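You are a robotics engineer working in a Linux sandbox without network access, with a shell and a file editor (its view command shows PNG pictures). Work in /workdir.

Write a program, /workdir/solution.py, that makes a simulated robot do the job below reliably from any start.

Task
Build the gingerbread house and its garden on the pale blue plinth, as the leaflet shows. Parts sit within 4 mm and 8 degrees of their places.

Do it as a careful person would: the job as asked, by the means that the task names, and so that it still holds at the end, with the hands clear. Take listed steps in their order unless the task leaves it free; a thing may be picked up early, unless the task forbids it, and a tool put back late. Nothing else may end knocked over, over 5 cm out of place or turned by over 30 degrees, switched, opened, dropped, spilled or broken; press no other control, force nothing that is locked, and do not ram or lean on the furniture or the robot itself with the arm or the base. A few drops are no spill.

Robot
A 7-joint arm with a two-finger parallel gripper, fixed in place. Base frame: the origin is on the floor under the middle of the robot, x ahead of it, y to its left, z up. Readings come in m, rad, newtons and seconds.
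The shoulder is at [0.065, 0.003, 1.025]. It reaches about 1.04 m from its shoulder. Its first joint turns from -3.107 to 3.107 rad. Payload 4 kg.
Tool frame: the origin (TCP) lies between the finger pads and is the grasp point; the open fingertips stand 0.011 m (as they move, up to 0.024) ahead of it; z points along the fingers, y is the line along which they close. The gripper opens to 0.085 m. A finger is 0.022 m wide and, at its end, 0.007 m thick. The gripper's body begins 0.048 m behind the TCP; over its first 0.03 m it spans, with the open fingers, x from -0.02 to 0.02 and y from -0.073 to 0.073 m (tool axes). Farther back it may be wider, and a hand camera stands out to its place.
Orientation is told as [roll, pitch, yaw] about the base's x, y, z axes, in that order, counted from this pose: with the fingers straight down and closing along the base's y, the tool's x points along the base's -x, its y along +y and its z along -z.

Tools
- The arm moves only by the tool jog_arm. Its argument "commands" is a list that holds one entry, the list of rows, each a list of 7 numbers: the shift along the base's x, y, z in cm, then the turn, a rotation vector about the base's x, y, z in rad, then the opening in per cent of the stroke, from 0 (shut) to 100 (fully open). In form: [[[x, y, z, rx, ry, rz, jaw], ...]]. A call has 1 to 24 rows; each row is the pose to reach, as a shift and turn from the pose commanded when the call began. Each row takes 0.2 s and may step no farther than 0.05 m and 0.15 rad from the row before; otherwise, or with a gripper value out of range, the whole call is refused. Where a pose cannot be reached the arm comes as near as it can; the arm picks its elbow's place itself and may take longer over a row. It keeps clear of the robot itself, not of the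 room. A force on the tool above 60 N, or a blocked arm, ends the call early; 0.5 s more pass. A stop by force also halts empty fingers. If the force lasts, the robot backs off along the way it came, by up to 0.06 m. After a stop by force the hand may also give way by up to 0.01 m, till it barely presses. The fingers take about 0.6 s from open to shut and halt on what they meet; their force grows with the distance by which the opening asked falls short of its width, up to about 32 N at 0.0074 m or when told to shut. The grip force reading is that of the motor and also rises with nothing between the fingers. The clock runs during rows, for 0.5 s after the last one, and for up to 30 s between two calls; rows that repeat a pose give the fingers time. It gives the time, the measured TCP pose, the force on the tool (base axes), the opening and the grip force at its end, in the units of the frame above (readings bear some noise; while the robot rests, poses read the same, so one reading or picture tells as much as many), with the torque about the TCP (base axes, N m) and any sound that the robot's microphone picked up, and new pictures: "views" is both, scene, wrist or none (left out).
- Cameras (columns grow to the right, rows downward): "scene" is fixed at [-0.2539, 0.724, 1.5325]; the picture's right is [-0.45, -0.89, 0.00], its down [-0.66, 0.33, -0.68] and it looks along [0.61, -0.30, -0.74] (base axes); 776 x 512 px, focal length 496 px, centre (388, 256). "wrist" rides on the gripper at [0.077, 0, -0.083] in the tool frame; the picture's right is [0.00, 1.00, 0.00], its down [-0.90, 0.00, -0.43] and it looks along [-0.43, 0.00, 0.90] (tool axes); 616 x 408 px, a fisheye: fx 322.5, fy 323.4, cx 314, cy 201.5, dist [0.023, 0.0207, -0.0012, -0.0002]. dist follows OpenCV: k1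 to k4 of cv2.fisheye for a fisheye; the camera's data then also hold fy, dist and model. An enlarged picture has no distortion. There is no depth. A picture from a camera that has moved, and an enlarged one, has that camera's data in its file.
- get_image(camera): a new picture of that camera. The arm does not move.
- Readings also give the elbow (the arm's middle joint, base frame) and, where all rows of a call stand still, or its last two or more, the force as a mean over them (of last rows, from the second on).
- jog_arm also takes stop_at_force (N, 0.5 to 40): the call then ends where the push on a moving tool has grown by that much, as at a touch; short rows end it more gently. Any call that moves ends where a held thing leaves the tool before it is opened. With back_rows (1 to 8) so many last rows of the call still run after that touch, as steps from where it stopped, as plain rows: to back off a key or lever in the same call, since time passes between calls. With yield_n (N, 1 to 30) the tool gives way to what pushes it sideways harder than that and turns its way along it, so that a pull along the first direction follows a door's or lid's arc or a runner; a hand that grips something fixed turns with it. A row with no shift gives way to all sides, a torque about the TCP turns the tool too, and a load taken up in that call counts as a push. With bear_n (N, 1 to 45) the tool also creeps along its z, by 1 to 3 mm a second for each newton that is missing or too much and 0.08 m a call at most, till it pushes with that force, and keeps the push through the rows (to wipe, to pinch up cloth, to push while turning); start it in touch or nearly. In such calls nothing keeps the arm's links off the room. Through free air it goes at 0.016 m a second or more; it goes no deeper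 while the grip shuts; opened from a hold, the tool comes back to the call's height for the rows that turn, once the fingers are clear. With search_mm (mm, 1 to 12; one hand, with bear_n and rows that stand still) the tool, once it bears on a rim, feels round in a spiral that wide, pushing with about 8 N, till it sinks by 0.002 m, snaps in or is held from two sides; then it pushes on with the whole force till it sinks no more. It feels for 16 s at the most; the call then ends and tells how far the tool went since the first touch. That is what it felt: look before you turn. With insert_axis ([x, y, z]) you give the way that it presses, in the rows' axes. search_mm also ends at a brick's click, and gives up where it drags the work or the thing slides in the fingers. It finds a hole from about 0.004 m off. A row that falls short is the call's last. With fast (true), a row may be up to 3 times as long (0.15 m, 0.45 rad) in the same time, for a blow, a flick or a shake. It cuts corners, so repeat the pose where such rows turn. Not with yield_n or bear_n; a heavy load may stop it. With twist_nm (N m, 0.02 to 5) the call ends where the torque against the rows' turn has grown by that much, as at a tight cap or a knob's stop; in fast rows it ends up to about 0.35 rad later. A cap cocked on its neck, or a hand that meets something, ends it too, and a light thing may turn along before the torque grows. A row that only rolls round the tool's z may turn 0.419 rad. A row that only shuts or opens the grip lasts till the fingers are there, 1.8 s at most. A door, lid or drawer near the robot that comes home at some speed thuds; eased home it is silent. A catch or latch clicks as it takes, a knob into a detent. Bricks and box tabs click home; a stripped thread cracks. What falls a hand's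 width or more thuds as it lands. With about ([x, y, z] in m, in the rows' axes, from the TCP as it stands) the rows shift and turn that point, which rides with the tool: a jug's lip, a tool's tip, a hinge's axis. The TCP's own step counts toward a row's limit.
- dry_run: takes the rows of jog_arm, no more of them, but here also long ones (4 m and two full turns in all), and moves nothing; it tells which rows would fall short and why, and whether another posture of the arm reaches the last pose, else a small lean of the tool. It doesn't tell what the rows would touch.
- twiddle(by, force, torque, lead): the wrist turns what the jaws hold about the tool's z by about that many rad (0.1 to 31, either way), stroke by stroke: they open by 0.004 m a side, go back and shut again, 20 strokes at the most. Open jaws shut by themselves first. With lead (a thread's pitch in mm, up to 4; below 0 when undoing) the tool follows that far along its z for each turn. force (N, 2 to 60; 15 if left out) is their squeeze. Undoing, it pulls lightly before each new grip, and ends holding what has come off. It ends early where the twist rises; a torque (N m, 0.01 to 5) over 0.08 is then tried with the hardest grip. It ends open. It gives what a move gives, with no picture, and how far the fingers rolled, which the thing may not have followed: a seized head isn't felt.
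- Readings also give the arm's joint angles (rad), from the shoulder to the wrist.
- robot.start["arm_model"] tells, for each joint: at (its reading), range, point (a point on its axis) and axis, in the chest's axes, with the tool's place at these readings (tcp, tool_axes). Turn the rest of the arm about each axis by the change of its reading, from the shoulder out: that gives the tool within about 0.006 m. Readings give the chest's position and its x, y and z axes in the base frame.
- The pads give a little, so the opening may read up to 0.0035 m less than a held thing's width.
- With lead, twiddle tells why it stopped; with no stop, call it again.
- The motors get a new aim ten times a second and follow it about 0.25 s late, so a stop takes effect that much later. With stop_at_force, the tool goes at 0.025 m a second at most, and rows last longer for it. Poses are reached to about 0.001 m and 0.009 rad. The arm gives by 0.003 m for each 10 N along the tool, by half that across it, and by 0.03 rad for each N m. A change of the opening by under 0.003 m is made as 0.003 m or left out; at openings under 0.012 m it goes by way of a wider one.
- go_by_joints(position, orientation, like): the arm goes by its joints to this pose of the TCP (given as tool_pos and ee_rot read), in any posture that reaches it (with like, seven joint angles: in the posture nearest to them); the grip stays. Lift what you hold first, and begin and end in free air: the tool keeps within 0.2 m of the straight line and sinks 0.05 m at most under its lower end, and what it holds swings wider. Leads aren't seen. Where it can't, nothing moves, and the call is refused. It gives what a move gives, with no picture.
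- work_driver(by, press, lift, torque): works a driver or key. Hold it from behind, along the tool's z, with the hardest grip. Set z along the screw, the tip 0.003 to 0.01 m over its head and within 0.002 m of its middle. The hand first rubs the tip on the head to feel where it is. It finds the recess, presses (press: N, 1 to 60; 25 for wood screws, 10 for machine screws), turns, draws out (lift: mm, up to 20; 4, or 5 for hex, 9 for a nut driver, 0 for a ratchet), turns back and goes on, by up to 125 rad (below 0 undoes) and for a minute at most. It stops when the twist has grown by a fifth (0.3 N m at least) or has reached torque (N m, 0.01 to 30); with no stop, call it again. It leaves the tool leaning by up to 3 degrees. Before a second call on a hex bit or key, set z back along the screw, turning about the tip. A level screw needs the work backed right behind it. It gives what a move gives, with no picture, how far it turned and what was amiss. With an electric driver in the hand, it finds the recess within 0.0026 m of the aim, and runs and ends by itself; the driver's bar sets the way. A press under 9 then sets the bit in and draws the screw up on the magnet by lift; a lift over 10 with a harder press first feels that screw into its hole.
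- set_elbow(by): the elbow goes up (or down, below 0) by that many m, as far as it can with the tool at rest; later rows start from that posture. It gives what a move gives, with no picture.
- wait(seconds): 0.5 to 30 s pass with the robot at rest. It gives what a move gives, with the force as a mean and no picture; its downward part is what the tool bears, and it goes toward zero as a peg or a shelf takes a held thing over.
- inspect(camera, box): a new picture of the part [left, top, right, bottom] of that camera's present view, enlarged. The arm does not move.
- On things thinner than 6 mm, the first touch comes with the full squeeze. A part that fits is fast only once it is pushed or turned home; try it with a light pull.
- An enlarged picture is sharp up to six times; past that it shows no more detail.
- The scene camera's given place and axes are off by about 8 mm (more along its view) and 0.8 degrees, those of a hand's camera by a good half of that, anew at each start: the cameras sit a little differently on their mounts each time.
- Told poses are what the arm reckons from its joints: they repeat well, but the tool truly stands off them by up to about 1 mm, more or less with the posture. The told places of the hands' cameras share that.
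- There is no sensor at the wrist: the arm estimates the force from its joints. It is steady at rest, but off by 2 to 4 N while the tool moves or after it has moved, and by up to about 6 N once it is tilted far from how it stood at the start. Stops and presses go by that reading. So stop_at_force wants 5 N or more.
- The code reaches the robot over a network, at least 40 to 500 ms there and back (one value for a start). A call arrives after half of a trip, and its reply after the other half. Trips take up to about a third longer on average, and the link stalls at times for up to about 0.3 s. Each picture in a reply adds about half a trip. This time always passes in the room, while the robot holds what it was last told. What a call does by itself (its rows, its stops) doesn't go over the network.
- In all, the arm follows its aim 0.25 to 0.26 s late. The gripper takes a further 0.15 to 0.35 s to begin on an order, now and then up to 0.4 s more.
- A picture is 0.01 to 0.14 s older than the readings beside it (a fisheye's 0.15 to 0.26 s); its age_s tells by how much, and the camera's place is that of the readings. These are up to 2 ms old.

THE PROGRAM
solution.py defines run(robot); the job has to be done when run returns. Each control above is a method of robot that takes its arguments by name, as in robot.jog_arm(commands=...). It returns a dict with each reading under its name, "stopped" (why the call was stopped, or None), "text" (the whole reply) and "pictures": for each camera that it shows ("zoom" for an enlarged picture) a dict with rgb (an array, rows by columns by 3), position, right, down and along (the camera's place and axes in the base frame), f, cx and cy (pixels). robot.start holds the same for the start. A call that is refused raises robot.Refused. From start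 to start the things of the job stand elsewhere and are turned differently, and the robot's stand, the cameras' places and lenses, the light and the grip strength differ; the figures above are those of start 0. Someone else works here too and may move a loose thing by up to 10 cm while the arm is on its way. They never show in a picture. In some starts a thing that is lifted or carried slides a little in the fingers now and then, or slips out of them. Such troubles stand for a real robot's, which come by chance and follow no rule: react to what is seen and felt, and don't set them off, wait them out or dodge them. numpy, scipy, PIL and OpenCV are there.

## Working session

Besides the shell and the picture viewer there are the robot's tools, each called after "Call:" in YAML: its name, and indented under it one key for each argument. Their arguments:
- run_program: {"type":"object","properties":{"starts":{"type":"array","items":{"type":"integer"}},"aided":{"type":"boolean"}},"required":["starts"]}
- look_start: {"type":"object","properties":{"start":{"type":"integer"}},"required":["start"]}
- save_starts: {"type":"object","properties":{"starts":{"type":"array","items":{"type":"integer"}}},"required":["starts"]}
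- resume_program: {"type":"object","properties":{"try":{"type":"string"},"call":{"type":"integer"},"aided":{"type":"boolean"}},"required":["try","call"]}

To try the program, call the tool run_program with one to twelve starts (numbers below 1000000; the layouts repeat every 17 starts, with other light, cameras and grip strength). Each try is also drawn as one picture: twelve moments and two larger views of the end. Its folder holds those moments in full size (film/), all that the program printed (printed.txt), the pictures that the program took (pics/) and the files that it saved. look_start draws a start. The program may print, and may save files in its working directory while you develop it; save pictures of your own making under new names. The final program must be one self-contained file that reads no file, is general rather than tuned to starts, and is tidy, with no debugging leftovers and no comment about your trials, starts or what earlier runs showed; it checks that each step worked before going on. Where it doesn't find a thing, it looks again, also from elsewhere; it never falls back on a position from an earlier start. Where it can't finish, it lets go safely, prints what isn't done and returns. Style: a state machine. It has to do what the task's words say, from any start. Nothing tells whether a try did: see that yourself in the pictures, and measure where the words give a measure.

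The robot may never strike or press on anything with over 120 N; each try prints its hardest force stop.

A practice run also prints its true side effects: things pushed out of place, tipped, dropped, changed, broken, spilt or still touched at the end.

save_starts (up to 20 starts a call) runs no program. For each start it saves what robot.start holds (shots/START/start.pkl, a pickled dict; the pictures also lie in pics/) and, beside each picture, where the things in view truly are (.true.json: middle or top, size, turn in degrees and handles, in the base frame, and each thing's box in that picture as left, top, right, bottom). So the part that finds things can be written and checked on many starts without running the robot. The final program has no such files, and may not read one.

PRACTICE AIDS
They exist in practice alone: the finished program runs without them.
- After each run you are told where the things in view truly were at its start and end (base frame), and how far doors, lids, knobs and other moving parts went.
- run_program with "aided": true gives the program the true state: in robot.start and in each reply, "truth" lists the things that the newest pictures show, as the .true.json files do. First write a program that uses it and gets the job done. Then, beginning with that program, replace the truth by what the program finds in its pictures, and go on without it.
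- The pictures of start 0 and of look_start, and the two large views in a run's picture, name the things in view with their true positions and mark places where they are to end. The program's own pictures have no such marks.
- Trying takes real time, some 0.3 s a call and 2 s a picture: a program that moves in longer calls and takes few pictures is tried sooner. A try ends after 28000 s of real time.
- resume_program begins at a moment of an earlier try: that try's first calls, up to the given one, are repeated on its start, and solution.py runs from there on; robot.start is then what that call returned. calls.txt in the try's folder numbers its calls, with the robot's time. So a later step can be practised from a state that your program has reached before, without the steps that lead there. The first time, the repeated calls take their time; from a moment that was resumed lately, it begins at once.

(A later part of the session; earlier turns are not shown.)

View /workdir/pics/m.png

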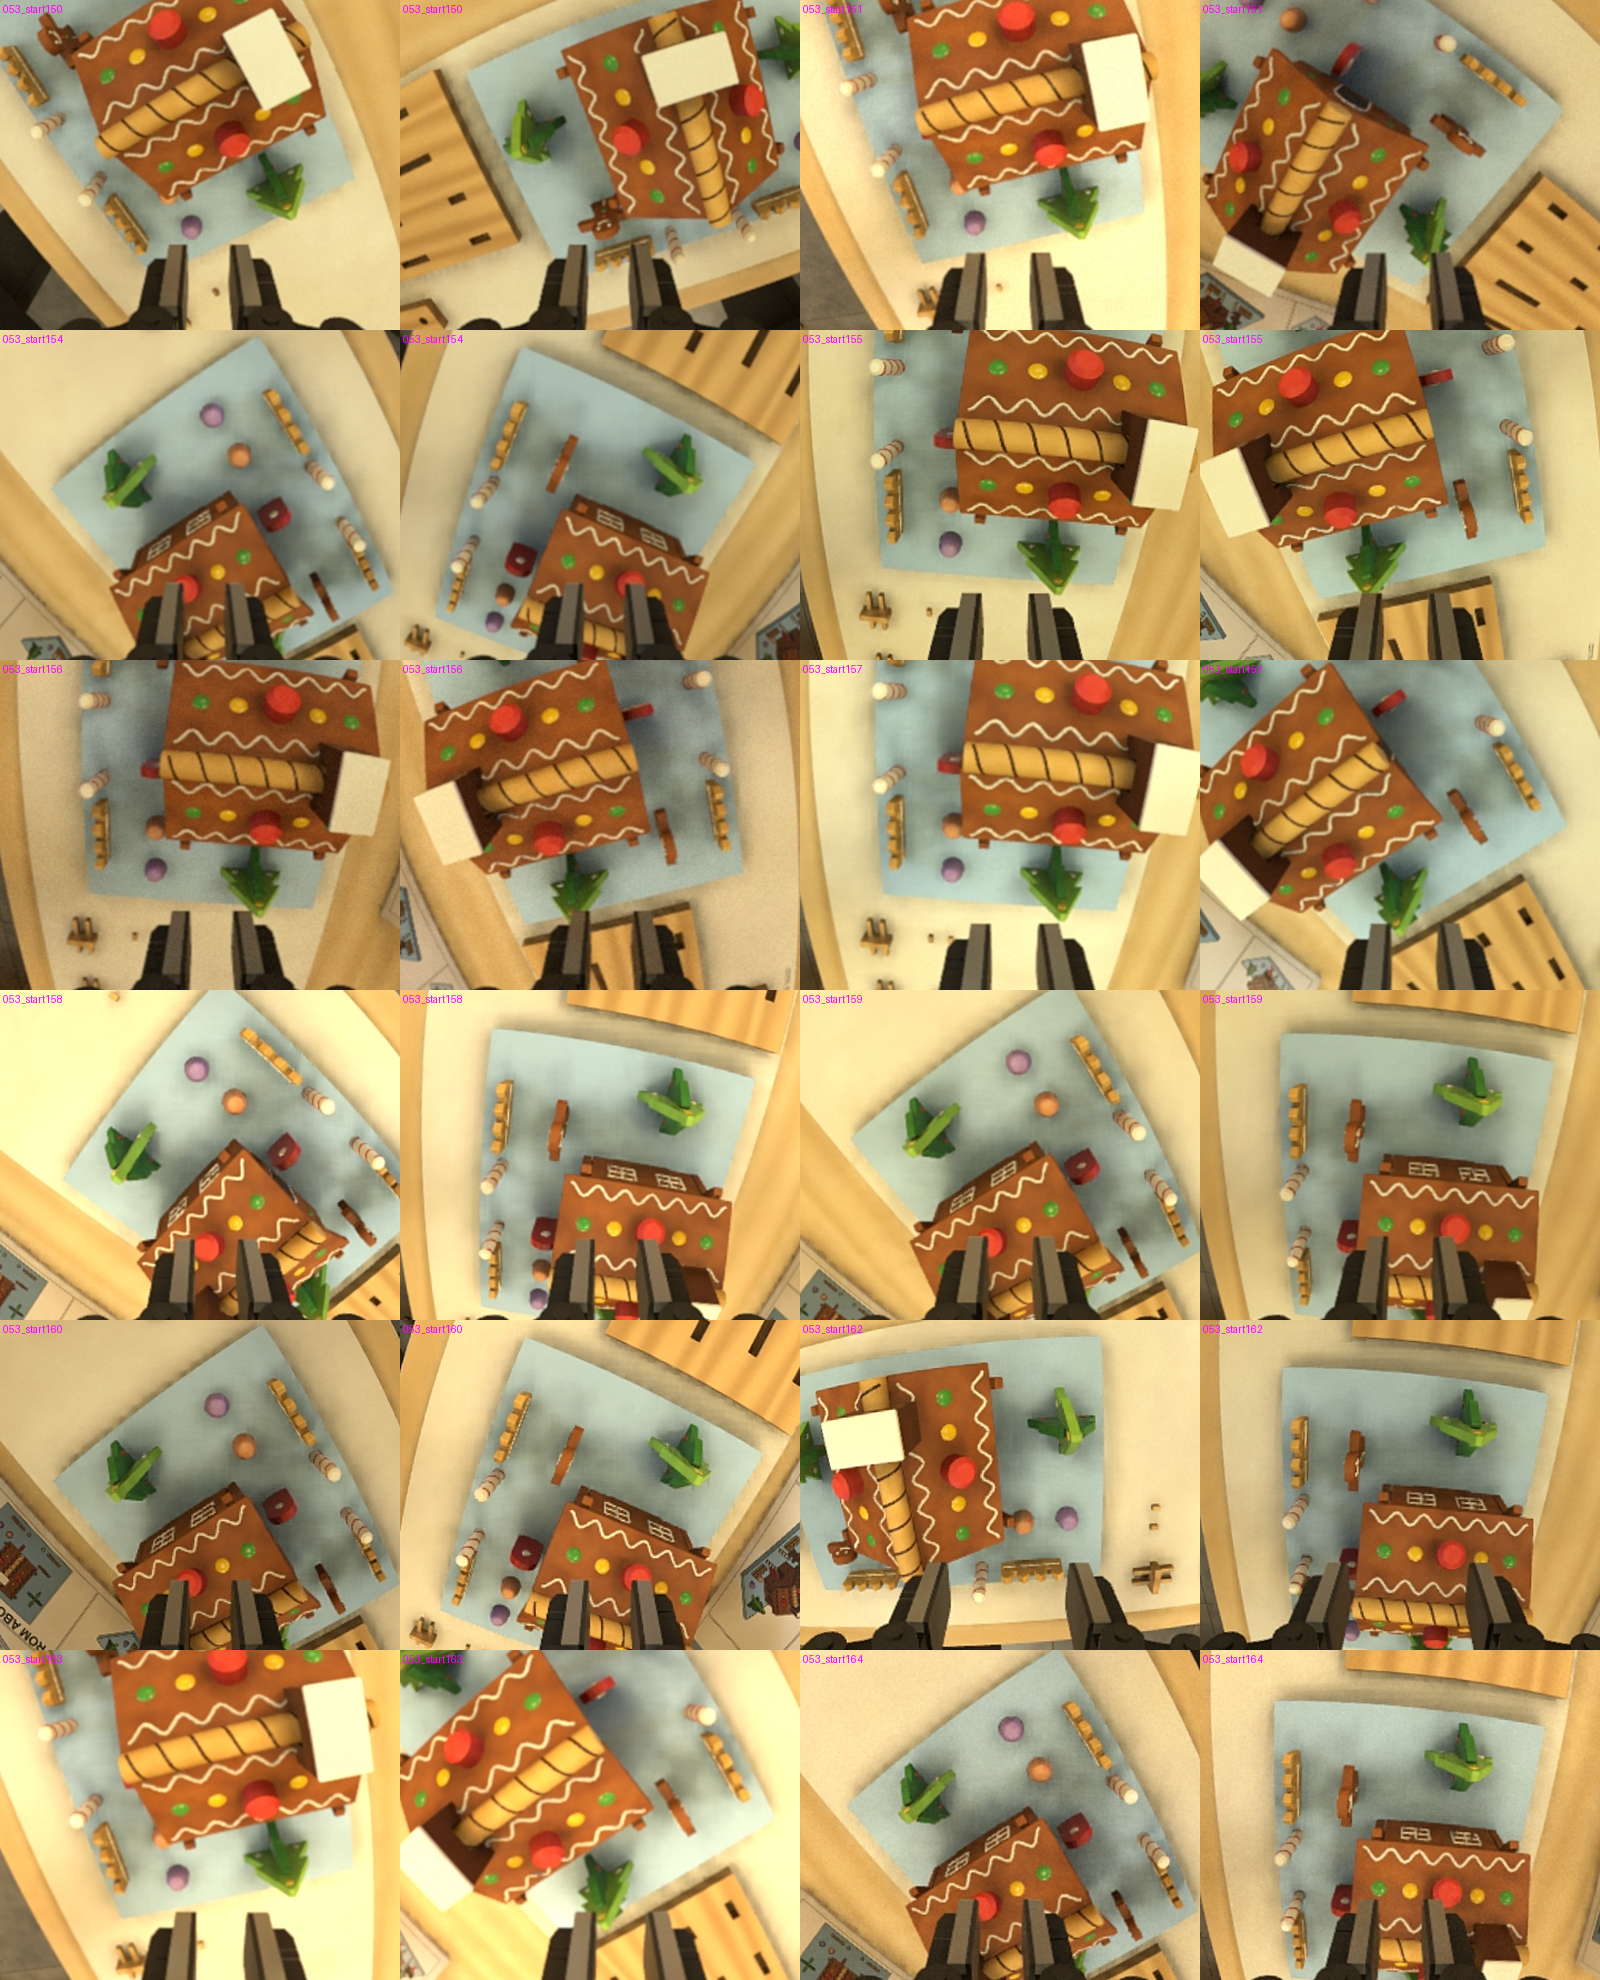

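```bash
cd /workdir && cat src/c_vision.py
```

```text
# ---------------------------------------------------------------------------------------------------- vision

# Each colour's mean and deviation in redness, blueness and brightness, relative to the plinth's blue.
PALETTE = {
    "blue": ((0.0, 0.01, -0.1), (0.03, 0.06, 0.25)), "socket": ((-0.11, 0.2, -1.0), (0.06, 0.1, 0.3)),
    "wood": ((0.165, -0.44, -0.35), (0.025, 0.045, 0.3)),
    "ginger": ((0.35, -0.49, -1.08), (0.045, 0.11, 0.4)), "chocolate": ((0.29, -0.21, -1.4), (0.045, 0.07, 0.27)),
    "wafer": ((0.155, -0.63, -0.6), (0.03, 0.1, 0.4)), "icing": ((0.15, -0.22, -0.05), (0.04, 0.08, 0.3)),
    "fir": ((-0.63, -0.7, -0.9), (0.16, 0.2, 0.42)), "lime": ((-0.43, -0.96, -0.45), (0.09, 0.17, 0.33)),
    "crimson": ((0.88, 0.02, -1.6), (0.18, 0.22, 0.4)),
    "red": ((0.94, -0.15, -1.4), (0.12, 0.12, 0.5)), "yellow": ((0.01, -1.05, -0.25), (0.06, 0.18, 0.35)),
    "orange": ((0.33, -0.38, -0.55), (0.04, 0.11, 0.35)), "purple": ((0.33, 0.22, -0.7), (0.07, 0.17, 0.45)),
}
BACKGROUND = {"blue", "wood"}
TO_FEATURES = np.array([[1, 0, 0], [-1.23, -1.15, 1], [0.3, 1, 0]], np.float32)


def likeness(logs, colour, shade=0.0):
    """How sure it is, from 0 to 1, that balanced logarithms of red, green and blue show a colour of the palette.

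    The thing may lie in a shadow that takes up to `shade` off its brightness.
    """
    features = logs @ TO_FEATURES

    def density(name):
        mean, deviation = np.array(PALETTE[name], np.float32)
        off = features - mean
        off[..., 2] += np.clip(-off[..., 2], 0, shade)
        return np.exp(-0.5 * ((off / deviation) ** 2).sum(-1)) / deviation.prod()

    own = density(colour)
    return own / (own + sum(density(name) for name in BACKGROUND - {colour}) + 3)


class View:
    """A picture with its camera's pose (x right, y down, z along the view)."""

    def __init__(self, picture):
        self.rgb = np.asarray(picture["rgb"])
        axes = np.array([picture["right"], picture["down"], picture["along"]], float).T
        self.pose = frame(picture["position"], Rotation.from_matrix(axes).as_matrix())
        self.focal = np.array([picture["f"], picture.get("fy", picture["f"])], float)
        self.centre = np.array([picture["cx"], picture["cy"]], float) - 0.5
        self.fisheye = picture.get("dist") if picture.get("model") == "fisheye" else None
        self.size = np.array(self.rgb.shape[1::-1])
        self.white, self.shade, self.blockers = None, 0.0, []

    @property
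    def eye(self):
        return self.pose[:3, 3]

    def logs(self):
        return np.log(cv2.GaussianBlur(self.rgb.astype(np.float32), (0, 0), 0.7) + 8)

    def project(self, points):
        local = (np.asarray(points) - self.eye) @ self.pose[:3, :3]
        if self.fisheye is None:
            return self.centre + self.focal * local[..., :2] / np.maximum(local[..., 2:], 1e-3)
        radius = np.linalg.norm(local[..., :2], axis=-1, keepdims=True) + 1e-12
        angle = np.arctan2(radius, local[..., 2:])
        bent = angle * (1 + sum(k * angle ** (2 * i + 2) for i, k in enumerate(self.fisheye)))
        return self.centre + self.focal * local[..., :2] * bent / radius

    def inside(self, pixels, margin=2):
        return ((pixels >= margin) & (pixels <= self.size - 1 - margin)).all(-1)

    def sample(self, image, pixels):
        """Values of an image of this view at a two-dimensional array of pixels."""
        return cv2.remap(image, pixels.astype(np.float32), None, cv2.INTER_LINEAR, borderMode=cv2.BORDER_REPLICATE)

    def free_of(self, bodies):
        """An image that is 1 wherever none of the bodies, and no part of the robot, is in the picture."""
        image = np.ones(self.rgb.shape[:2], np.float32)
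        for body in [*bodies, *self.blockers]:
            for hull in body.shape.hulls:
                corners = placed(body.pose, hull.points[hull.vertices])
                corners = corners[(corners - self.eye) @ self.pose[:3, 2] > 0.02]
                if len(corners) > 2:
                    cv2.fillConvexPoly(image, cv2.convexHull(self.project(corners).astype(np.int32)), 0)
        return cv2.erode(image, np.ones((5, 5), np.uint8))

    def sees(self, points, bodies):
        seen = self.inside(self.project(points))
        for body in [*bodies, *self.blockers]:
            if seen.any():
                seen[seen] = ~body.hides(points[seen], self.eye)
        return seen

    def likeness(self, pixels, colour):
        """How sure it is that pixels show a colour; those that are overexposed may well be icing."""
        logs = self.sample(self.logs, pixels)
        glare = 0.6 * (logs.max(-1) > math.log(258)) if colour == "icing" else 0
        return np.maximum(likeness(logs - self.white, colour, self.shade), glare)

    def flattened(self, image, plane, xs, ys):
        """An image of this view redrawn on a grid in the x-y plane of a pose, and which cells lie in the picture."""
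        grid = np.stack([*np.meshgrid(xs, ys), np.zeros((len(ys), len(xs)))], -1)
        pixels = self.project(placed(plane, grid))
        return self.sample(image, pixels), self.inside(pixels)


class Trace:
    """How strongly a picture shows an edge at each distance from where a body's edges are expected."""

    def __init__(self, view, body, others, reach):
        points, tangents, first, second, outward, lengths, colours = body.shape.edges
        rays = unit(placed(inverse(body.pose), view.eye) - points)
        facing = np.c_[(first * rays).sum(1), (second * rays).sum(1)]
        bend = (first * second).sum(1)
        rim, mark = (facing[:, 0] > 0) != (facing[:, 1] > 0), bend > 0.9999
        keep = rim | (facing.min(1) > 0.25) & (mark | (bend < 0.85))
        keep[keep] = view.sees(placed(body.pose, points[keep]), [body, *others])
        across = np.cross(tangents, rays)
        lengths = lengths * np.linalg.norm(across, axis=1)
        across = unit(across) * np.sign((across * outward).sum(1))[:, None]
        inset = body.shape.rounding * np.where(rim[:, None], 1.414 * outward - across, 0.414 * outward)
        self.view, self.points = view, (points - inset * ~mark[:, None])[keep]
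        self.weights = (lengths * np.where(rim, 1.0, np.where(mark, 0.7, 0.3)))[keep]
        if not keep.any():
            return
        world = placed(body.pose, self.points)
        self.pixels = view.project(world)
        along, aside = (view.project(placed(body.pose, self.points + 0.1 * MM * way[keep])) - self.pixels
                        for way in (tangents, across))
        self.normals = unit(along)[:, ::-1] * [-1, 1]
        self.normals *= np.sign((self.normals * aside).sum(1))[:, None]
        self.scale = view.focal[0] / np.linalg.norm(world.mean(0) - view.eye)
        self.span = int(np.clip(reach * self.scale, 4, 90)) + 3
        lines = self.pixels[:, None] + self.normals[:, None] * np.arange(-self.span, self.span + 1)[:, None]
        taps = [lines + along[:, None] * k for k in (-6, 0, 6)]
        slope = gaussian_filter1d(sum(view.sample(view.logs, tap) for tap in taps) / 3, 0.9, axis=1, order=1)
        self.contrast = np.linalg.norm(slope, axis=2) * view.inside(lines)
        self.response = self.contrast ** 2 / (self.contrast ** 2 + 0.04 ** 2)
        bounding = np.where(rim | mark, colours[:len(keep)], "")[keep]
        for colour in set(bounding) & set(PALETTE) if view.white is not None else ():
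            rows, gap = bounding == colour, max(2, round(0.5 * MM * self.scale))
            match = np.pad(view.likeness(lines[rows], colour), ((0, 0), (gap, gap)), "edge")
            self.response[rows] *= 0.25 + 0.75 * match[:, :-2 * gap] * (1 - 0.6 * match[:, 2 * gap:])

    def offsets(self, pose):
        """How many pixels each edge sample lies outward of where it was traced, with the body at this pose."""
        return ((self.view.project(placed(pose, self.points)) - self.pixels) * self.normals).sum(1)

    def peaks(self, offsets):
        """Offset and strength of the edge that lies nearest to each of these offsets."""
        cells, rows = np.arange(1 - self.span, self.span), np.arange(len(offsets))
        before, here, after = self.contrast[:, :-2], self.contrast[:, 1:-1], self.contrast[:, 2:]
        slack = 1.0 + 0.3 * MM * self.scale
        merit = (self.response[:, 1:-1] * ((here >= before) & (here > after))
                 * np.exp(-0.5 * ((cells - offsets[:, None]) / slack) ** 2))
        best = merit.argmax(1)
        before, here, after = before[rows, best], here[rows, best], after[rows, best]
        return cells[best] + 0.5 * (after - before) / np.maximum(2 * here - before - after, 1e-6), merit[rows, best]


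Fit = collections.namedtuple("Fit", "pose quality")


def spread(x, y, z, roll, pitch, yaw):
    """Standard deviations of a pose, from millimetres and degrees."""
    return np.r_[np.array([x, y, z]) * MM, np.array([roll, pitch, yaw]) * DEG]


def fit(body, views, prior, others=(), pivot=None):
    """Fits a body's edges to pictures.

    The body may have moved, along and about the axes of `pivot`, by the standard deviations `prior`.  The result
    holds the pose and the share of the edges that were found.
    """
    pivot = body.pose if pivot is None else pivot
    local, rng = inverse(pivot) @ body.pose, np.random.default_rng(0)
    lever = np.linalg.norm(placed(local, body.shape.corners), axis=1).max()
    change, width = np.zeros(6), 1.0

    def pose_at(amounts):
        return pivot @ motion(amounts * prior) @ local

    for stage in range(3):
        reach = 3 * width * (prior[:3].max() + lever * prior[3:].max())
        traces = [Trace(view, Body(body.shape, pose_at(change)), others, reach) for view in views]
        traces = [trace for trace in traces if len(trace.points) > 3]
        if not traces:
            return Fit(body.pose, 0.0)
        rates = [np.column_stack([trace.offsets(pose_at(change + step)) for step in np.eye(6) * 0.01]) / 0.01
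                 for trace in traces]
        if stage < 2:
            change = change + best_shift(traces, rates, change, width, rng)
        width *= 0.3
    for _ in range(5):
        information, pull, found = np.eye(6), -change, 0.0
        for trace, rate in zip(traces, rates):
            offsets = trace.offsets(pose_at(change))
            peaks, strength = trace.peaks(offsets)
            weights = trace.weights / (10 * MM) * strength ** 2 / (0.4 ** 2 + (0.15 * MM * trace.scale) ** 2)
            information += rate.T @ (rate * weights[:, None])
            pull = pull + rate.T @ (weights * (peaks - offsets))
            found += trace.weights @ strength
        change = change + np.linalg.solve(information, pull)
    return Fit(pose_at(change), found / sum(trace.weights.sum() for trace in traces))


def best_shift(traces, rates, change, width, rng):
    """The further change of pose that lays the edges best on the traces, by sampling ever more narrowly."""
    total = sum(trace.weights.sum() for trace in traces)

    def ranked(guesses, blur):
        scores = -0.5 * ((change + guesses) ** 2).sum(1) / 100
        for trace, rate in zip(traces, rates):
            offsets = guesses @ rate.T
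            response = gaussian_filter1d(trace.response, max(0.7, blur * np.median(offsets.std(0))), axis=1)
            response[:, [0, -1]] = 0
            cells = np.clip(np.rint(offsets).astype(int) + trace.span, 0, 2 * trace.span)
            scores += response[np.arange(len(rate)), cells] @ trace.weights / total
        return guesses[np.argsort(-scores)]

    best, covariance = np.zeros(6), np.eye(6) * (1.4 * width) ** 2
    for count in (1500, 600, 400, 300, 300, 200, 200):
        elite = ranked(np.vstack([best, rng.multivariate_normal(best, covariance, count)]), 0.12)[:25]
        best, covariance = elite[0], 0.8 * np.cov(elite.T) + 0.12 * covariance
    lines = np.vstack([np.eye(6), np.linalg.svd(np.vstack(rates), full_matrices=False)[2]])
    for _ in range(2):
        best = ranked(best + np.vstack([lines * step for step in np.linspace(-4, 4, 65) * width]), 0)[0]
    return best


def agreement(body, views, others, shifts=np.zeros((1, 3))):
    """How well, from 0 to 1, a body's visible skin has the right colours in the pictures, for each of some shifts."""
    points, normals, colours = (column[::len(column) // 150 + 1] for column in body.shape.skin)
    points, normals = placed(body.pose, points), normals @ body.pose[:3, :3].T
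    right, total = collections.defaultdict(float), collections.defaultdict(float)
    for view in views:
        facing = (unit(view.eye - points) * normals).sum(1)
        seen = facing > 0.3
        seen[seen] = view.sees(points[seen], [body, *others])
        for colour in set(colours[seen]) & set(PALETTE):
            rows = seen & (colours == colour)
            right[colour] += view.likeness(view.project(points[rows] + shifts[:, None]), colour) @ facing[rows]
            total[colour] += facing[rows].sum()
    if not total:
        return np.zeros(len(shifts))
    return np.exp(sum(total[c] * np.log(right[c] / total[c] + 0.01) for c in total) / sum(total.values()))


Finding = collections.namedtuple("Finding", "merit pose")
NOTHING = Finding(0.0, None)


def best_of(findings):
    return max([NOTHING, *findings], key=lambda finding: finding.merit)


def measure(body, views, others, prior, pivot):
    """Fits a body, and rates from 0 to 1 how well both edges and colours bear the fit out."""
    result = fit(body, views, prior, others, pivot)
    return Finding(result.quality * agreement(Body(body.shape, result.pose), views, others)[0], result.pose)


def track(body, views, others, pivot, usual, possible, limit=math.inf, suspects=()):
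    """Measures a body that is usually about where it is thought to be, but may have slid or turned much farther.

    `usual` and `possible` are standard deviations along and about the axes of `pivot`, which slides by `limit` times
    the latter at most; `suspects` are further poses to try.  A pose that would hide much of the body explains less of
    the pictures, and counts for less.
    """
    def allowed(slide):
        return (np.abs(slide @ pivot[:3, :3]) < limit * possible[:3]).all()

    def in_view(pose):
        return sum(Trace(view, Body(body.shape, pose), others, 0).weights.sum() for view in views) + 1 * MM

    best = measure(body, views, others, usual, pivot)
    steps = [np.arange(-4, 5) * 1.5 * reach if reach > 2 * MM else [0] for reach in possible[:3]]
    slides = np.array(list(filter(allowed, np.array(list(itertools.product(*steps))) @ pivot[:3, :3].T)))
    scores = agreement(Body(body.shape, best.pose), views, others, slides)
    slide = slides[np.argmax(scores * (1 - 2 * np.linalg.norm(slides, axis=1)))]
    starts = [shifted(best.pose, slide)] if slide.any() else []
    if best.merit < 0.65:
        turns = [sign * 2.3 * angles for angles in np.diag(possible)[3:] if angles.max() > 5 * DEG for sign in (1, -1)]
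        starts += [body.pose, *suspects] + [pivot @ motion(six) @ inverse(pivot) @ body.pose for six in turns]
    poses = [fit(Body(body.shape, start), views, possible, others, pivot).pose for start in starts]
    rivals = [measure(Body(body.shape, pose), views, others, usual, pivot) for pose in poses]
    expected = in_view(best.pose)
    rival = best_of(Finding(merit * min(1.0, in_view(pose) / expected), pose)
                    for merit, pose in rivals if allowed((pose @ inverse(body.pose) @ pivot - pivot)[:3, 3]))
    return rival if rival.merit > 1.1 * best.merit + 0.06 else best


def find_plinth(view, shoulder, yaws):
    """The best fit of the plinth anywhere in a picture, starting from its pattern of pale blue and dark slots."""
    cell, half = 5 * MM, 42
    pattern = np.zeros((8 * half + 1,) * 2, np.float32)
    for outline, value in [(rectangle(0, 0, 210, 280), 1)] + [(mark[1], 0) for mark in PLINTH.marks]:
        cv2.fillConvexPoly(pattern, np.rint(outline * MM / cell * 4 + 4 * half).astype(np.int32), value)
    pattern = cv2.resize(pattern, (2 * half + 1,) * 2, interpolation=cv2.INTER_AREA)
    rim = cv2.dilate(pattern, np.ones((9, 9), np.uint8))
    colours = view.rgb.astype(np.float32)
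    blueness = np.minimum(colours[..., 2] - 0.6 * colours[..., 0], colours[..., 0] - 20)
    steps, best = np.arange(-1.0, 1.0, cell), (-1.0, None)
    planes = [frame(shoulder - UP * depth) for depth in np.arange(0.16, 0.42, 0.03)]
    maps = [view.flattened(blueness, plane, steps, steps) for plane in planes]
    for yaw in yaws:
        rotate = cv2.getRotationMatrix2D((half, half), -yaw, 1)
        template, mask = (cv2.warpAffine(image, rotate, pattern.shape) for image in (pattern, rim))
        template = mask * (template - (template * mask).sum() / mask.sum())
        for plane, (image, valid) in zip(planes, maps):
            scores = cv2.matchTemplate(image * valid, template, cv2.TM_CCORR) / np.abs(template).sum()
            _, score, _, (column, row) = cv2.minMaxLoc(scores)
            if score > best[0]:
                best = score, plane @ frame([steps[column + half], steps[row + half], 0], turn(UP * yaw * DEG))
    ray = unit(best[1][:3, 3] - view.eye)
    fits = [fit(Body(PLINTH, shifted(best[1], ray * depth)), [view], spread(6, 6, 12, 0.7, 0.7, 2))
            for depth in np.arange(-0.06, 0.2, 0.025)]
    return max(fits, key=lambda result: result.quality)


def sight_tcp(view, seat):
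    """The TCP in the wrist camera's frame, judged by the open fingertips from about the camera's seat on the tool."""
    view = copy.copy(view)
    view.pose, view.blockers = seat, []
    tips = fit(Body(OPEN_FINGERTIPS, np.eye(4)), [view], spread(1.2, 1.2, 1.5, 0.01, 0.01, 0.01))
    return placed(inverse(seat), tips.pose[:3, 3])


def calibrate(tools, views, plinths, mount):
    """The wrist camera's error on its mount and the plinth's pose that agree best with the plinth's fits.

    These leave the camera's place on the tool a little uncertain, so a second round takes that from the fingertips.
    """
    points = box(105, 140, (0, 0)) * MM
    seen = [placed(inverse(view.pose) @ plinth, points) for view, plinth in zip(views, plinths)]
    level = frame(plinths[0][:3, 3], turn(UP * math.atan2(plinths[0][1, 0], plinths[0][0, 0])))
    prior = np.r_[spread(5, 5, 7, 0.6, 0.6, 0.6), spread(50, 50, 50, 0.1, 0.1, 10)]

    def solve(tcp, doubt):
        def misses(amounts):
            error, change = (motion(six) for six in (amounts * prior).reshape(2, 6))
            gaps = [placed(tool @ mount @ error, corners) - placed(level @ change, points)
                    for tool, corners in zip(tools, seen)]
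            return np.r_[np.ravel(gaps) / (0.7 * MM), amounts, placed(mount @ error, tcp) / doubt]

        result = least_squares(misses, np.zeros(12), loss="soft_l1", f_scale=2.0)
        error, change = (motion(six) for six in (result.x * prior).reshape(2, 6))
        return error, level @ change, 0.7 * MM * np.sqrt(np.mean(result.fun[:-15] ** 2))

    seat = mount @ solve(np.zeros(3), math.inf)[0]
    return solve(np.median([sight_tcp(view, seat) for view in views], 0), 0.03 * MM)
```

```bash
cd /workdir && ls dev && cat dev/mk.py && cat dev/rl.py && cat dev/x_log.py 2>/dev/null | head -150
```

```text
_all.py
cols.pkl
e1.py
e2.py
e3.py
e4.py
e5.py
ed.py
ends.py
kits.pkl
lay.py
lc.sh
ld.py
lg.py
lib0.py
lo.sh
loose0.pkl
mk.py
mont.py
p_grip.py
rim.py
rl.py
rw.py
sm.sh
t1.py
t10.py
t11.py
t112.py
t112b.py
t12.py
t13.py
t14.py
t15.py
t16.py
t17.py
t18.py
t19.py
t2.py
t20.py
t21.py
t22.py
t23.py
t24.py
t25.py
t26.py
t27.py
t28.py
t29.py
t3.py
t30.py
t31.py
t32.py
t33.py
t34.py
t35.py
t36.py
t37.py
t38.py
t39.py
t4.py
t40.py
t41.py
t42.py
t43.py
t44.py
t45.py
t46.pkl
t46.py
t47.pkl
t47.py
t48.py
t49.py
t5.py
t50.py
t51.py
t52.py
t53.py
t54.out
t54.py
t55.py
t56.py
t57.pkl
t57.py
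t58.py
t59.py
t6.py
t60.py
t61.py
t62.py
t63.py
t64.py
t65.py
t7.py
t8.py
t9.py
tw.py
tw1.txt
tw2.txt
vis0.py
x_brk.py
x_brk2.py
x_brk3.py
x_grip.py
x_look.py
x_roll.py
x_roll2.py
x_roll3.py
x_roll4.py
x_survey.py
x_tmp.py
x_unc.py
x_wedge.py
z_dev.py
"""mk.py [stop=N] [resume=RUNDIR:K] [final]"""
import sys,glob,pickle
o=dict(a.split('=') if '=' in a else (a,1) for a in sys.argv[1:])
s=''.join(open(f).read() for f in sorted(glob.glob('/workdir/src/[a-y]_*.py')))
if 'final' not in o:
    s+=open('/workdir/dev/z_dev.py').read()
    if 'stop' in o: s+=f"STOP_AFTER={o['stop']}\n"
    if 'skip' in o: s+='SKIP=True\n'
    if 'resume' in o:
        d,k=o['resume'].split(':');d=glob.glob(f'/workdir/runs/{d}*')[0];L=pickle.load(open(d+'/log.pkl','rb'))
        S=[x for x in L['snaps'] if sum(q[1] for q in x['parts'])==int(k)][0] if not k.startswith('c') else [x for x in L['snaps'] if x['calls']==int(k[1:])][0]
        S['start']=L['start'];s+=f"RESUME={pickle.dumps(S).hex()!r}\n";print(d,'call',S['calls'])
    if 'extra' in o: s+=open('/workdir/dev/'+o['extra']).read()
open('/workdir/solution.py','w').write(s);compile(s,'s','exec')
from ld import *
import _all
class Run:
    def __init__(s,name):
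        s.dir=glob.glob(f'/workdir/runs/{name}*')[0];s.L=pickle.load(open(s.dir+'/log.pkl','rb'))
        s.files=[f for f in sorted(glob.glob(s.dir+'/pics/*.png'),key=lambda f:int(os.path.basename(f).split('_')[0])) if not os.path.basename(f).startswith('000_')]
        s.kit=s.L['snaps'][-1]['kit'] if s.L['snaps'] else None;s.fits=s.L['fits']
    def rgb(s,i):
        d=s.L['views'][i]
        for k in sorted(range(len(s.files)),key=lambda k:abs(k-(d['n']-1)))[:6]:
            im=cv2.imread(s.files[k])[:,:,::-1].copy()
            if int(im.sum())==d['sum']: return im
        raise KeyError(i)
    def view(s,i,pose=None,white=None,tool=None):
        d=s.L['views'][i];v=View.__new__(View);v.rgb=s.rgb(i);v.pose=d['pose'] if pose is None else pose
        v.focal,v.centre,v.fisheye=d['focal'],d['centre'],d['fisheye'];v.size=np.array(v.rgb.shape[1::-1]);v.white=d['white'] if white is None else white
        v.shade=d.get("shade",0);v.camera=d['camera'];v.blockers=[Body(hand(round(d['width']),v.camera=='scene'),d['tool'] if tool is None else tool)]
        if v.camera=='scene':
            a=Arm.__new__(Arm);a.shoulder=d['shoulder'];a.elbow=d['elbow'];a.pose=d['tool'];v.blockers+=a.links()
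        return v
    def fit(s,k):
        f=s.fits[k];sh=lambda n:eval(n,vars(_all))
        return Body(sh(f['shape']),f['pose']),[s.view(*v) for v in f['views']],f['prior'],[Body(sh(n),p) for n,p in f['others']],f['pivot'],Fit(*f['result'][:2])
def show(d): return f"{(d[:3]/MM).round(1)}{(d[3:]/DEG).round(1)}"
def label(im,t): cv2.putText(im,t,(4,16),0,.5,(0,0,0),3);cv2.putText(im,t,(4,16),0,.5,(255,255,255),1);return im
def rect(v,plane,x0,x1,y0,y1,s=6,grid=10,outl=()):
    xs=np.arange(x0*s,x1*s)/s*MM;ys=np.arange(y1*s,y0*s,-1)/s*MM
    im=v.flattened(v.rgb,plane,xs,ys)[0].copy()
    for x in range(-200,200,grid):
        for y in range(-200,200,grid): cv2.drawMarker(im,(int((x-x0)*s),int((y1-y)*s)),(255,255,255) if x and y else (0,255,255),cv2.MARKER_CROSS,5)
    for o in outl: cv2.polylines(im,[((np.array(o)-[x0,y1])*[s,-s]*16).astype(np.int32)],True,(0,255,255),1,cv2.LINE_AA,4)
    return im
if __name__=='__main__':
    R=Run(sys.argv[1]);ims=[];o=dict(a.split('=') for a in sys.argv[2:] if '=' in a)
    for k in [int(a) for a in sys.argv[2:] if '=' not in a]:
        b,V,prior,O,pv,r=R.fit(k)
        for v in V:
            im=v.rgb.copy()
            if o.get('p'): im=draw(v,[b],im,(255,0,255),O)
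            if not o.get('raw'): im=draw(v,[Body(b.shape,r.pose)],im,(0,255,255),O)
            if o.get('h'): im=draw(v,v.blockers[:1],im,(255,255,0)) 
            sc=int(o.get('s',440))/max(im.shape[:2]);ims.append(label(cv2.resize(im,None,fx=sc,fy=sc,interpolation=cv2.INTER_AREA),f'{k} {R.fits[k]["who"]} q{r.quality:.2f}'))
    save('m.png',ims,int(o.get('c',4 if len(ims)>6 else 3 if len(ims)!=4 else 2)))
```

```bash
cd /workdir && cat dev/z_dev.py dev/ld.py && cat dev/t64.py dev/t65.py | head -90 && grep -c "search ridge roll" runs/0[3-5]*/log.txt | grep -v ':0'
```

```text
# ==== DEV
import pickle, time, sys, traceback
LOG = {'fits': [], 'views': [], 'snaps': [], 'truth': []}
_txt = open('log.txt', 'w')
np.set_printoptions(suppress=True, linewidth=200)
NAMES = {id(v): k for k, v in list(globals().items()) if isinstance(v, Shape)}
NAMES.update({id(v): f'FIXTURES[{k}]' for k, v in enumerate(FIXTURES)})
CUR = {'state': '', 'calls': 0, 'time': 0, 'pics': 0, 'b': None}
def say(*a): print(*a, file=_txt, flush=True)
class Spy:
    def __init__(self, robot): self._r = robot; self.start = robot.start; self.Refused = robot.Refused
    def __getattr__(self, name):
        def call(**k):
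            CUR['calls'] += 1
            try: r = getattr(self._r, name)(**k)
            except self._r.Refused as e:
                say('   REFUSED', name, str(e)[:200]); raise
            CUR['time'] = r.get('time_s', CUR['time']); CUR['pics'] += len(r.get('pictures') or {})
            if r.get('stopped'): say('   STOPPED', name, r['stopped'][:70], r.get('tool_pos'), r.get('contact_force'), r.get('gripper_width'), r.get('grip_force'))
            if r.get('sound') or 'sound' in r.get('text', '').lower(): say('   SOUND', r.get('sound'), r['text'][-200:].replace('\n', ' '))
            if r.get('truth'): LOG['truth'].append((CUR['calls'], r['truth']))
            return r
        return call
_view0 = Cameras._view
def _view1(self, camera, picture):
    v = _view0(self, camera, picture); v.index = len(LOG['views'])
    LOG['views'].append(dict(n=CUR['pics'], call=CUR['calls'], camera=camera, pose=v.pose, focal=v.focal, centre=v.centre, fisheye=v.fisheye, white=v.white,
        tool=self.arm.pose, width=self.arm.width, elbow=self.arm.elbow, shoulder=self.arm.shoulder, state=CUR['state'], sum=int(v.rgb.sum())))
    return v
Cameras._view = _view1
def _note(who, body, views, others, pivot, prior, pose, text, **more):
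    b = CUR['b']; d = motion_of(inverse(body.pose) @ pose)
    LOG['fits'].append(dict(who=who, state=CUR['state'], part=b.part and b.part.name, shape=NAMES[id(body.shape)], pose=body.pose, prior=prior, pivot=pivot,
        views=[(v.index, v.pose, v.white, v.blockers[0].pose) for v in views], others=[(NAMES[id(o.shape)], o.pose) for o in others], **more))
    say(f"   fit{len(LOG['fits'])-1} {who} {NAMES[id(body.shape)]} {text} d{(d[:3]/MM).round(1)}{(d[3:]/DEG).round(1)}")
_fit0 = fit
def fit(body, views, prior, others=(), pivot=None):
    r = _fit0(body, views, prior, others, pivot)
    who = sys._getframe(1).f_code.co_name
    if who in ('calibrate', 'register_scene', 'sight_plinth'): _note(who.replace('plinth', 'held'), body, views, others, pivot, prior, r.pose, f'q{r.quality:.2f}', result=tuple(r))
    return r
_track0 = track
def track(body, views, others, pivot, usual, possible, *more):
    r = _track0(body, views, others, pivot, usual, possible, *more)
    _note(sys._getframe(2).f_code.co_name, body, views, others, pivot, usual, r.pose, f'm{r.merit:.2f}', result=(r.pose, r.merit, 0, usual), possible=possible, shade=views[0].shade if views else 0)
    return r
def _tell(name):
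    f = getattr(Bench, name)
    def g(self, part, *a, **k):
        r = f(self, part, *a, **k)
        if sys._getframe(1).f_code.co_name != '<genexpr>':
            K = None if r.pose is None else inverse(self.kit) @ r.pose
            say(f'   {name} {part.name} m{r.merit:.2f}', '' if K is None else f'{(placed(K, part.shape.middle)/MM).round()} up{K[2,:3].round(1)} x{K[:3,0].round(1)}')
        return r
    setattr(Bench, name, g)
for _n in ('locate', 'at_rest'): _tell(_n)
_seat0 = Bench.seatings
def _seat1(self, part, views):
    r = _seat0(self, part, views); d = motion_of(inverse(self.goal(part)) @ best_of(r).pose) if best_of(r).pose is not None else np.zeros(6)
    say(f'   seatings {part.name}', ' '.join(f"{f.merit:.2f}{'+' if self.sits_right(part, f.pose) else '-'}" for f in r), f'{(d[:3]/MM).round(1)}{(d[3:]/DEG).round(1)}')
    return r
Bench.seatings = _seat1
_grip0 = Arm.grip
def _grip1(self, o):
    _grip0(self, o)
    if CUR['state'] == 'grip' and self.squeeze > .25: say(f'   ask {o:.1f} -> {self.width:.1f}/{self.squeeze:.1f}')
Arm.grip = _grip1
_follow0 = Arm.follow
def _follow1(self, poses, *a, **k):
    ok = _follow0(self, poses, *a, **k)
    if not ok: say('   SHORT', (motion_of(inverse(poses[-1]) @ self.pose)).round(3), self.joints.round(2), self.joints_for(self.pose).round(2))
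    return ok
Arm.follow = _follow1
def _snap(b):
    return dict(calls=CUR['calls'], kit=b.kit, errors=dict(b.cameras.errors), whites=dict(b.cameras.whites), parts=[(p.pose, p.done) for p in b.bench.parts],
                opening=b.arm.opening, aim=b.arm.aim, arrivals=b.arm.arrivals)
def _wrap(name):
    f = getattr(Builder, name)
    @functools.wraps(f)
    def g(self, *a, **k):
        CUR['state'] = name; p = self.part
        if name == 'choose':
            LOG['snaps'].append(_snap(self)); pickle.dump(LOG, open('log.pkl', 'wb'))
            q = next((q for q in self.bench.parts if not q.done), None)
            if SKIP and q and self.attempts[q.name] >= 2: q.done = True; print('SKIPPED', q.name); say('SKIPPED', q.name)
            if sum(q.done for q in self.bench.parts) >= STOP_AFTER: return self.finish
        s = ''
        if p is not None and p.pose is not None and self.plan is not None and name in ('align', 'insert', 'withdraw', 'release', 'check', 'choose'):
            d = motion_of(inverse(self.plan.place.goal) @ p.pose); s = f'off{(d[:3]/MM).round(1)}{(d[3:]/DEG).round(1)} done={p.done}'
        if name == 'grip' and self.plan:
            P = self.plan; K = inverse(self.kit) @ P.pick.pose @ P.grasp.pose; T = inverse(self.kit) @ P.place.goal @ P.grasp.pose
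            s = f'plan {P.cost:.1f} g{P.grasp.cost:.1f} pk{P.pick.cost:.1f} z{K[:3,2].round(1)} x{K[:3,0].round(1)} -> z{T[:3,2].round(1)} x{T[:3,0].round(1)} r{len(P.place.route)} {P.final}'
        say(f"[{CUR['calls']} t{CUR['time']:.0f} c{time.process_time():.0f}] {name} {p.name if p and name in ('reach','examine','search','choose') else ''} w{self.arm.width:.1f} g{self.arm.squeeze:.1f} F{self.arm.force.round(0)} {s}")
        return f(self, *a, **k)
    setattr(Builder, name, g)
STOP_AFTER = 99
SKIP = False
RESUME = None
def run(robot):
    for n in STATES:
        if hasattr(Builder, n): _wrap(n)
    if RESUME:
        S = pickle.loads(bytes.fromhex(RESUME)); now = robot.start; spy = Spy(robot); spy.start = S['start']; CUR['calls'] = S['calls']
        b = CUR['b'] = Builder(spy); b.arm._read({**now, 'stopped': None})
        b.kit = S['kit']; b.cameras.errors, b.cameras.whites = S['errors'], S['whites']; b.arm.opening, b.arm.aim, b.arm.arrivals = S['opening'], S['aim'], S['arrivals']
        b.bench = Bench(b.kit); b.planner = Planner(b.arm, b.cameras, b.bench)
        for p, (pose, done) in zip(b.bench.parts, S['parts']): p.pose, p.done = pose, done
        b.find_kit = b.choose
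    else:
        b = CUR['b'] = Builder(Spy(robot))
    LOG['start'] = {k: v for k, v in b.robot.start.items() if k not in ('pictures', 'truth', 'text')}
    LOG['start']['pictures'] = {k: {**v, 'rgb': np.zeros(np.shape(v['rgb']), np.uint8)[:, :, :0]} for k, v in b.robot.start['pictures'].items()}
    try: b.run()
    except Exception: traceback.print_exc(); say(traceback.format_exc())
    finally:
        if b.bench: LOG['snaps'].append(_snap(b))
        pickle.dump(LOG, open('log.pkl', 'wb'))
STATES = 'find_kit calibrate survey choose search examine reach grip lift carry approach align insert withdraw release check let_go lost recover review finish set_aside check_plinth'.split()
import glob,json,sys,os,pickle
_src=''.join(open(f).read() for f in sorted(glob.glob('/workdir/src/[a-y]_*.py')))
open('/workdir/dev/_all.py','w').write(_src)
from _all import *
def pic(f):
    c=json.load(open(f.replace('.png','.json')));c['rgb']=cv2.imread(f)[:,:,::-1].copy();return c
def save(f,ims,cols=3,scale=1):
    if scale!=1: ims=[cv2.resize(i,None,fx=scale,fy=scale,interpolation=cv2.INTER_AREA if scale<1 else cv2.INTER_CUBIC) for i in ims]
    W=max(i.shape[1] for i in ims);H=max(i.shape[0] for i in ims);M=np.zeros((H*((len(ims)+cols-1)//cols),W*min(cols,len(ims)),3),np.uint8)
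    for k,i in enumerate(ims): M[(k//cols)*H:(k//cols)*H+i.shape[0],(k%cols)*W:(k%cols)*W+i.shape[1]]=i
    cv2.imwrite('/workdir/pics/'+f,M[:,:,::-1])
def draw(view,bodies,im=None,col=(0,255,255),others=(),s=1):
    if im is None: im=view.rgb.copy() if s==1 else cv2.resize(view.rgb,None,fx=s,fy=s,interpolation=cv2.INTER_CUBIC)
    for b in bodies:
        P,T,n1,n2,out,L,c=b.shape.edges;R=b.pose[:3,:3];P=placed(b.pose,P);e=view.eye-P
        f1=((n1@R.T)*e).sum(1)>0;f2=((n2@R.T)*e).sum(1)>0;d=(n1*n2).sum(1)
        k=(f1!=f2)|(f1&f2&((d<.85)|(d>.9999)));k&=view.sees(P,[*bodies,*others])
        for p,t,l in zip(P[k],T[k]@R.T,L[k]):
            u=((view.project([p-t*l*.3,p+t*l*.3])+.5)*s-.5)*16
            cv2.line(im,tuple(u[0].astype(int)),tuple(u[1].astype(int)),col,1,cv2.LINE_AA,4)
    return im
np.set_printoptions(suppress=True,linewidth=200)
from rl import *
rows=[]
for d in sorted(sum([glob.glob(f'/workdir/runs/{p}_*') for p in sys.argv[1:]],[])):
    R=Run(os.path.basename(d))
    if not R.L['snaps']: continue
    S=R.L['snaps'][0]; st=R.L['start']; err0=S['errors']['wrist']
    T0=frame(st["tool_pos"], Rotation.from_euler("xyz", st["ee_rot"]).as_matrix() @ DOWN)
    mount=inverse(T0)@View({**st['pictures']['wrist'],'rgb':np.zeros((408,616,3))}).pose
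    def tie(C,T): return shifted(C,(T-C@inverse(mount))[:3,3])
    F={f['views'][0][0]:f for f in R.fits if f['who']=='calibrate'}
    tools,views,pl=[],[],[]
    for i,f in F.items():
        dd=R.L['views'][i];v=R.view(i);v.white=None;C=tie(dd['pose'],dd['tool']);pl.append(C@inverse(dd['pose'])@f['result'][0]);v.pose=C;views.append(v);tools.append(C@inverse(mount))
    err,kit,res=calibrate(tools,views,pl,mount)
    def dev(K):
        yaw=math.atan2(K[1,0],K[0,0])/DEG;y0=round(yaw/45)*45
        p=turn(-UP*y0*DEG)@K[:3,3]/MM
        return [yaw-y0,*(turn_of(K[:3,:3]@turn(-UP*yaw*DEG))[:2]/DEG),p[0],p[1],p[2]]
    a,b=dev(S['kit']),dev(kit);rows.append(a+b)
    print(os.path.basename(d),np.round(a,2),np.round(b,2),flush=True)
rows=np.array(rows);print(rows.mean(0).round(2),rows.std(0).round(2))
from rl import *
import time
R=Run('051_start144');S=[s for s in R.L['snaps'] if s['calls']<=376][-1]
B=Bench(S['kit'])
for p,(pose,done) in zip(B.parts,S['parts']): p.pose,p.done=pose,done
part=B.parts[7];part.pose=None;ims=[]
def rep(t,f):
    K=inverse(B.kit)@f.pose;print(t,'m%.2f'%f.merit,(placed(K,part.shape.middle)/MM).round(),K[2,:3].round(2),K[:3,0].round(1),flush=True)
for k in (97,98):
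    b,V,prior,O,pv,r=R.fit(k)
    for v in V: v.shade=1.
    t=time.time();f=B.at_rest(part,V,B.ground(b.middle));rep(f'{k} {time.time()-t:.1f}s',f)
    ims+=[cv2.resize(draw(v,[Body(part.shape,f.pose)]),(380,380)) for v in V]
V=[R.view(i) for i,d in enumerate(R.L['views']) if d['state']=='search' and 402<d['call']<416][:3]
t=time.time();f=B.locate(part,V,B.point(-122,-38,0));rep(f'locate {time.time()-t:.1f}s',f)
V=[R.view(i) for i,d in enumerate(R.L['views']) if d['state']=='search' and 402<d['call']<454][3:]
t=time.time();f=B.locate(part,V);rep(f'locate all {len(V)} {time.time()-t:.1f}s',f)
save('m.png',ims,4)
runs/030_start83/log.txt:1
runs/036_start88/log.txt:1
runs/048_start118/log.txt:34
runs/051_start144/log.txt:1
runs/051_start152/log.txt:1
runs/052_start139/log.txt:2
runs/052_start143/log.txt:1
runs/052_start153/log.txt:1
```

```bash
cd /workdir && python dev/mk.py stop=7 skip && tail -3 solution.py | cut -c1-100
```

```text
STATES = 'find_kit calibrate survey choose search examine reach grip lift carry approach align inser
STOP_AFTER=7
SKIP=True
```

Call:
run_program:
  starts: [163]
  aided: false

```text
start 163: the program ran to its end; ended at 942 s after 540 calls; force stops 0; side effects: none; picture: runs/054_start163/film.png
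truly, at the start (base frame, m): candy stick middle [0.064, 0.559, 0.76], turned -45.0 degrees; window gable middle [0.315, 0.605, 0.781], turned -45.0 degrees; side wall middle [0.226, 0.693, 0.762], turned -45.0 degrees; side wall middle [0.195, 0.661, 0.762], turned -45.0 degrees; chocolate chimney middle [0.711, 0.112, 0.745], turned -48.0 degrees; door gable middle [0.283, 0.573, 0.781], turned -45.0 degrees; dark tree half middle [0.156, 0.636, 0.76], turned -45.0 degrees; dark tree half middle [0.216, 0.576, 0.76], turned -45.0 degrees; biscuit door middle [0.276, 0.516, 0.755], turned -45.0 degrees; gingerbread figure middle [0.244, 0.484, 0.763], turned -45.0 degrees; wafer fence middle [0.124, 0.605, 0.749], turned -45.0 degrees; wafer fence middle [0.184, 0.544, 0.749], turned -45.0 degrees; light tree half middle [0.467, 0.141, 0.759], turned -45.0 degrees; roof panel middle [0.346, 0.179, 0.735], turned 45.0 degrees; gumdrop middle [0.004, 0.553, 0.74], turned -11.0 degrees; light tree half middle [0.527, 0.081, 0.759], turned -45.0 degrees
truly, at the end (base frame, m): candy stick middle [0.064, 0.559, 0.76], turned -45.0 degrees; window gable middle [0.464, 0.421, 0.782], turned -45.0 degrees; side wall middle [0.398, 0.422, 0.763], turned -135.0 degrees; side wall middle [0.464, 0.356, 0.763], turned 45.0 degrees; chocolate chimney middle [0.711, 0.112, 0.745], turned -48.0 degrees; door gable middle [0.399, 0.356, 0.782], turned -45.0 degrees; dark tree half middle [0.156, 0.636, 0.76], turned -45.0 degrees; dark tree half middle [0.216, 0.576, 0.76], turned -45.0 degrees; biscuit door middle [0.276, 0.516, 0.755], turned -45.0 degrees; gingerbread figure middle [0.244, 0.484, 0.763], turned -45.0 degrees; wafer fence middle [0.124, 0.605, 0.749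], turned -45.0 degrees; wafer fence middle [0.184, 0.544, 0.749], turned -45.0 degrees; light tree half middle [0.467, 0.141, 0.759], turned -45.0 degrees; roof panel middle [0.407, 0.412, 0.824], turned 135.0 degrees; gumdrop middle [0.004, 0.553, 0.74], turned -11.0 degrees; light tree half middle [0.527, 0.081, 0.759], turned -45.0 degrees
SKIPPED ridge roll
not done: chimney, right dark tree half, left dark tree half, left light tree half, right light tree half, door, figure, orange gumdrop, purple gumdrop, right candy stick, left candy stick, right fence, left fence
```

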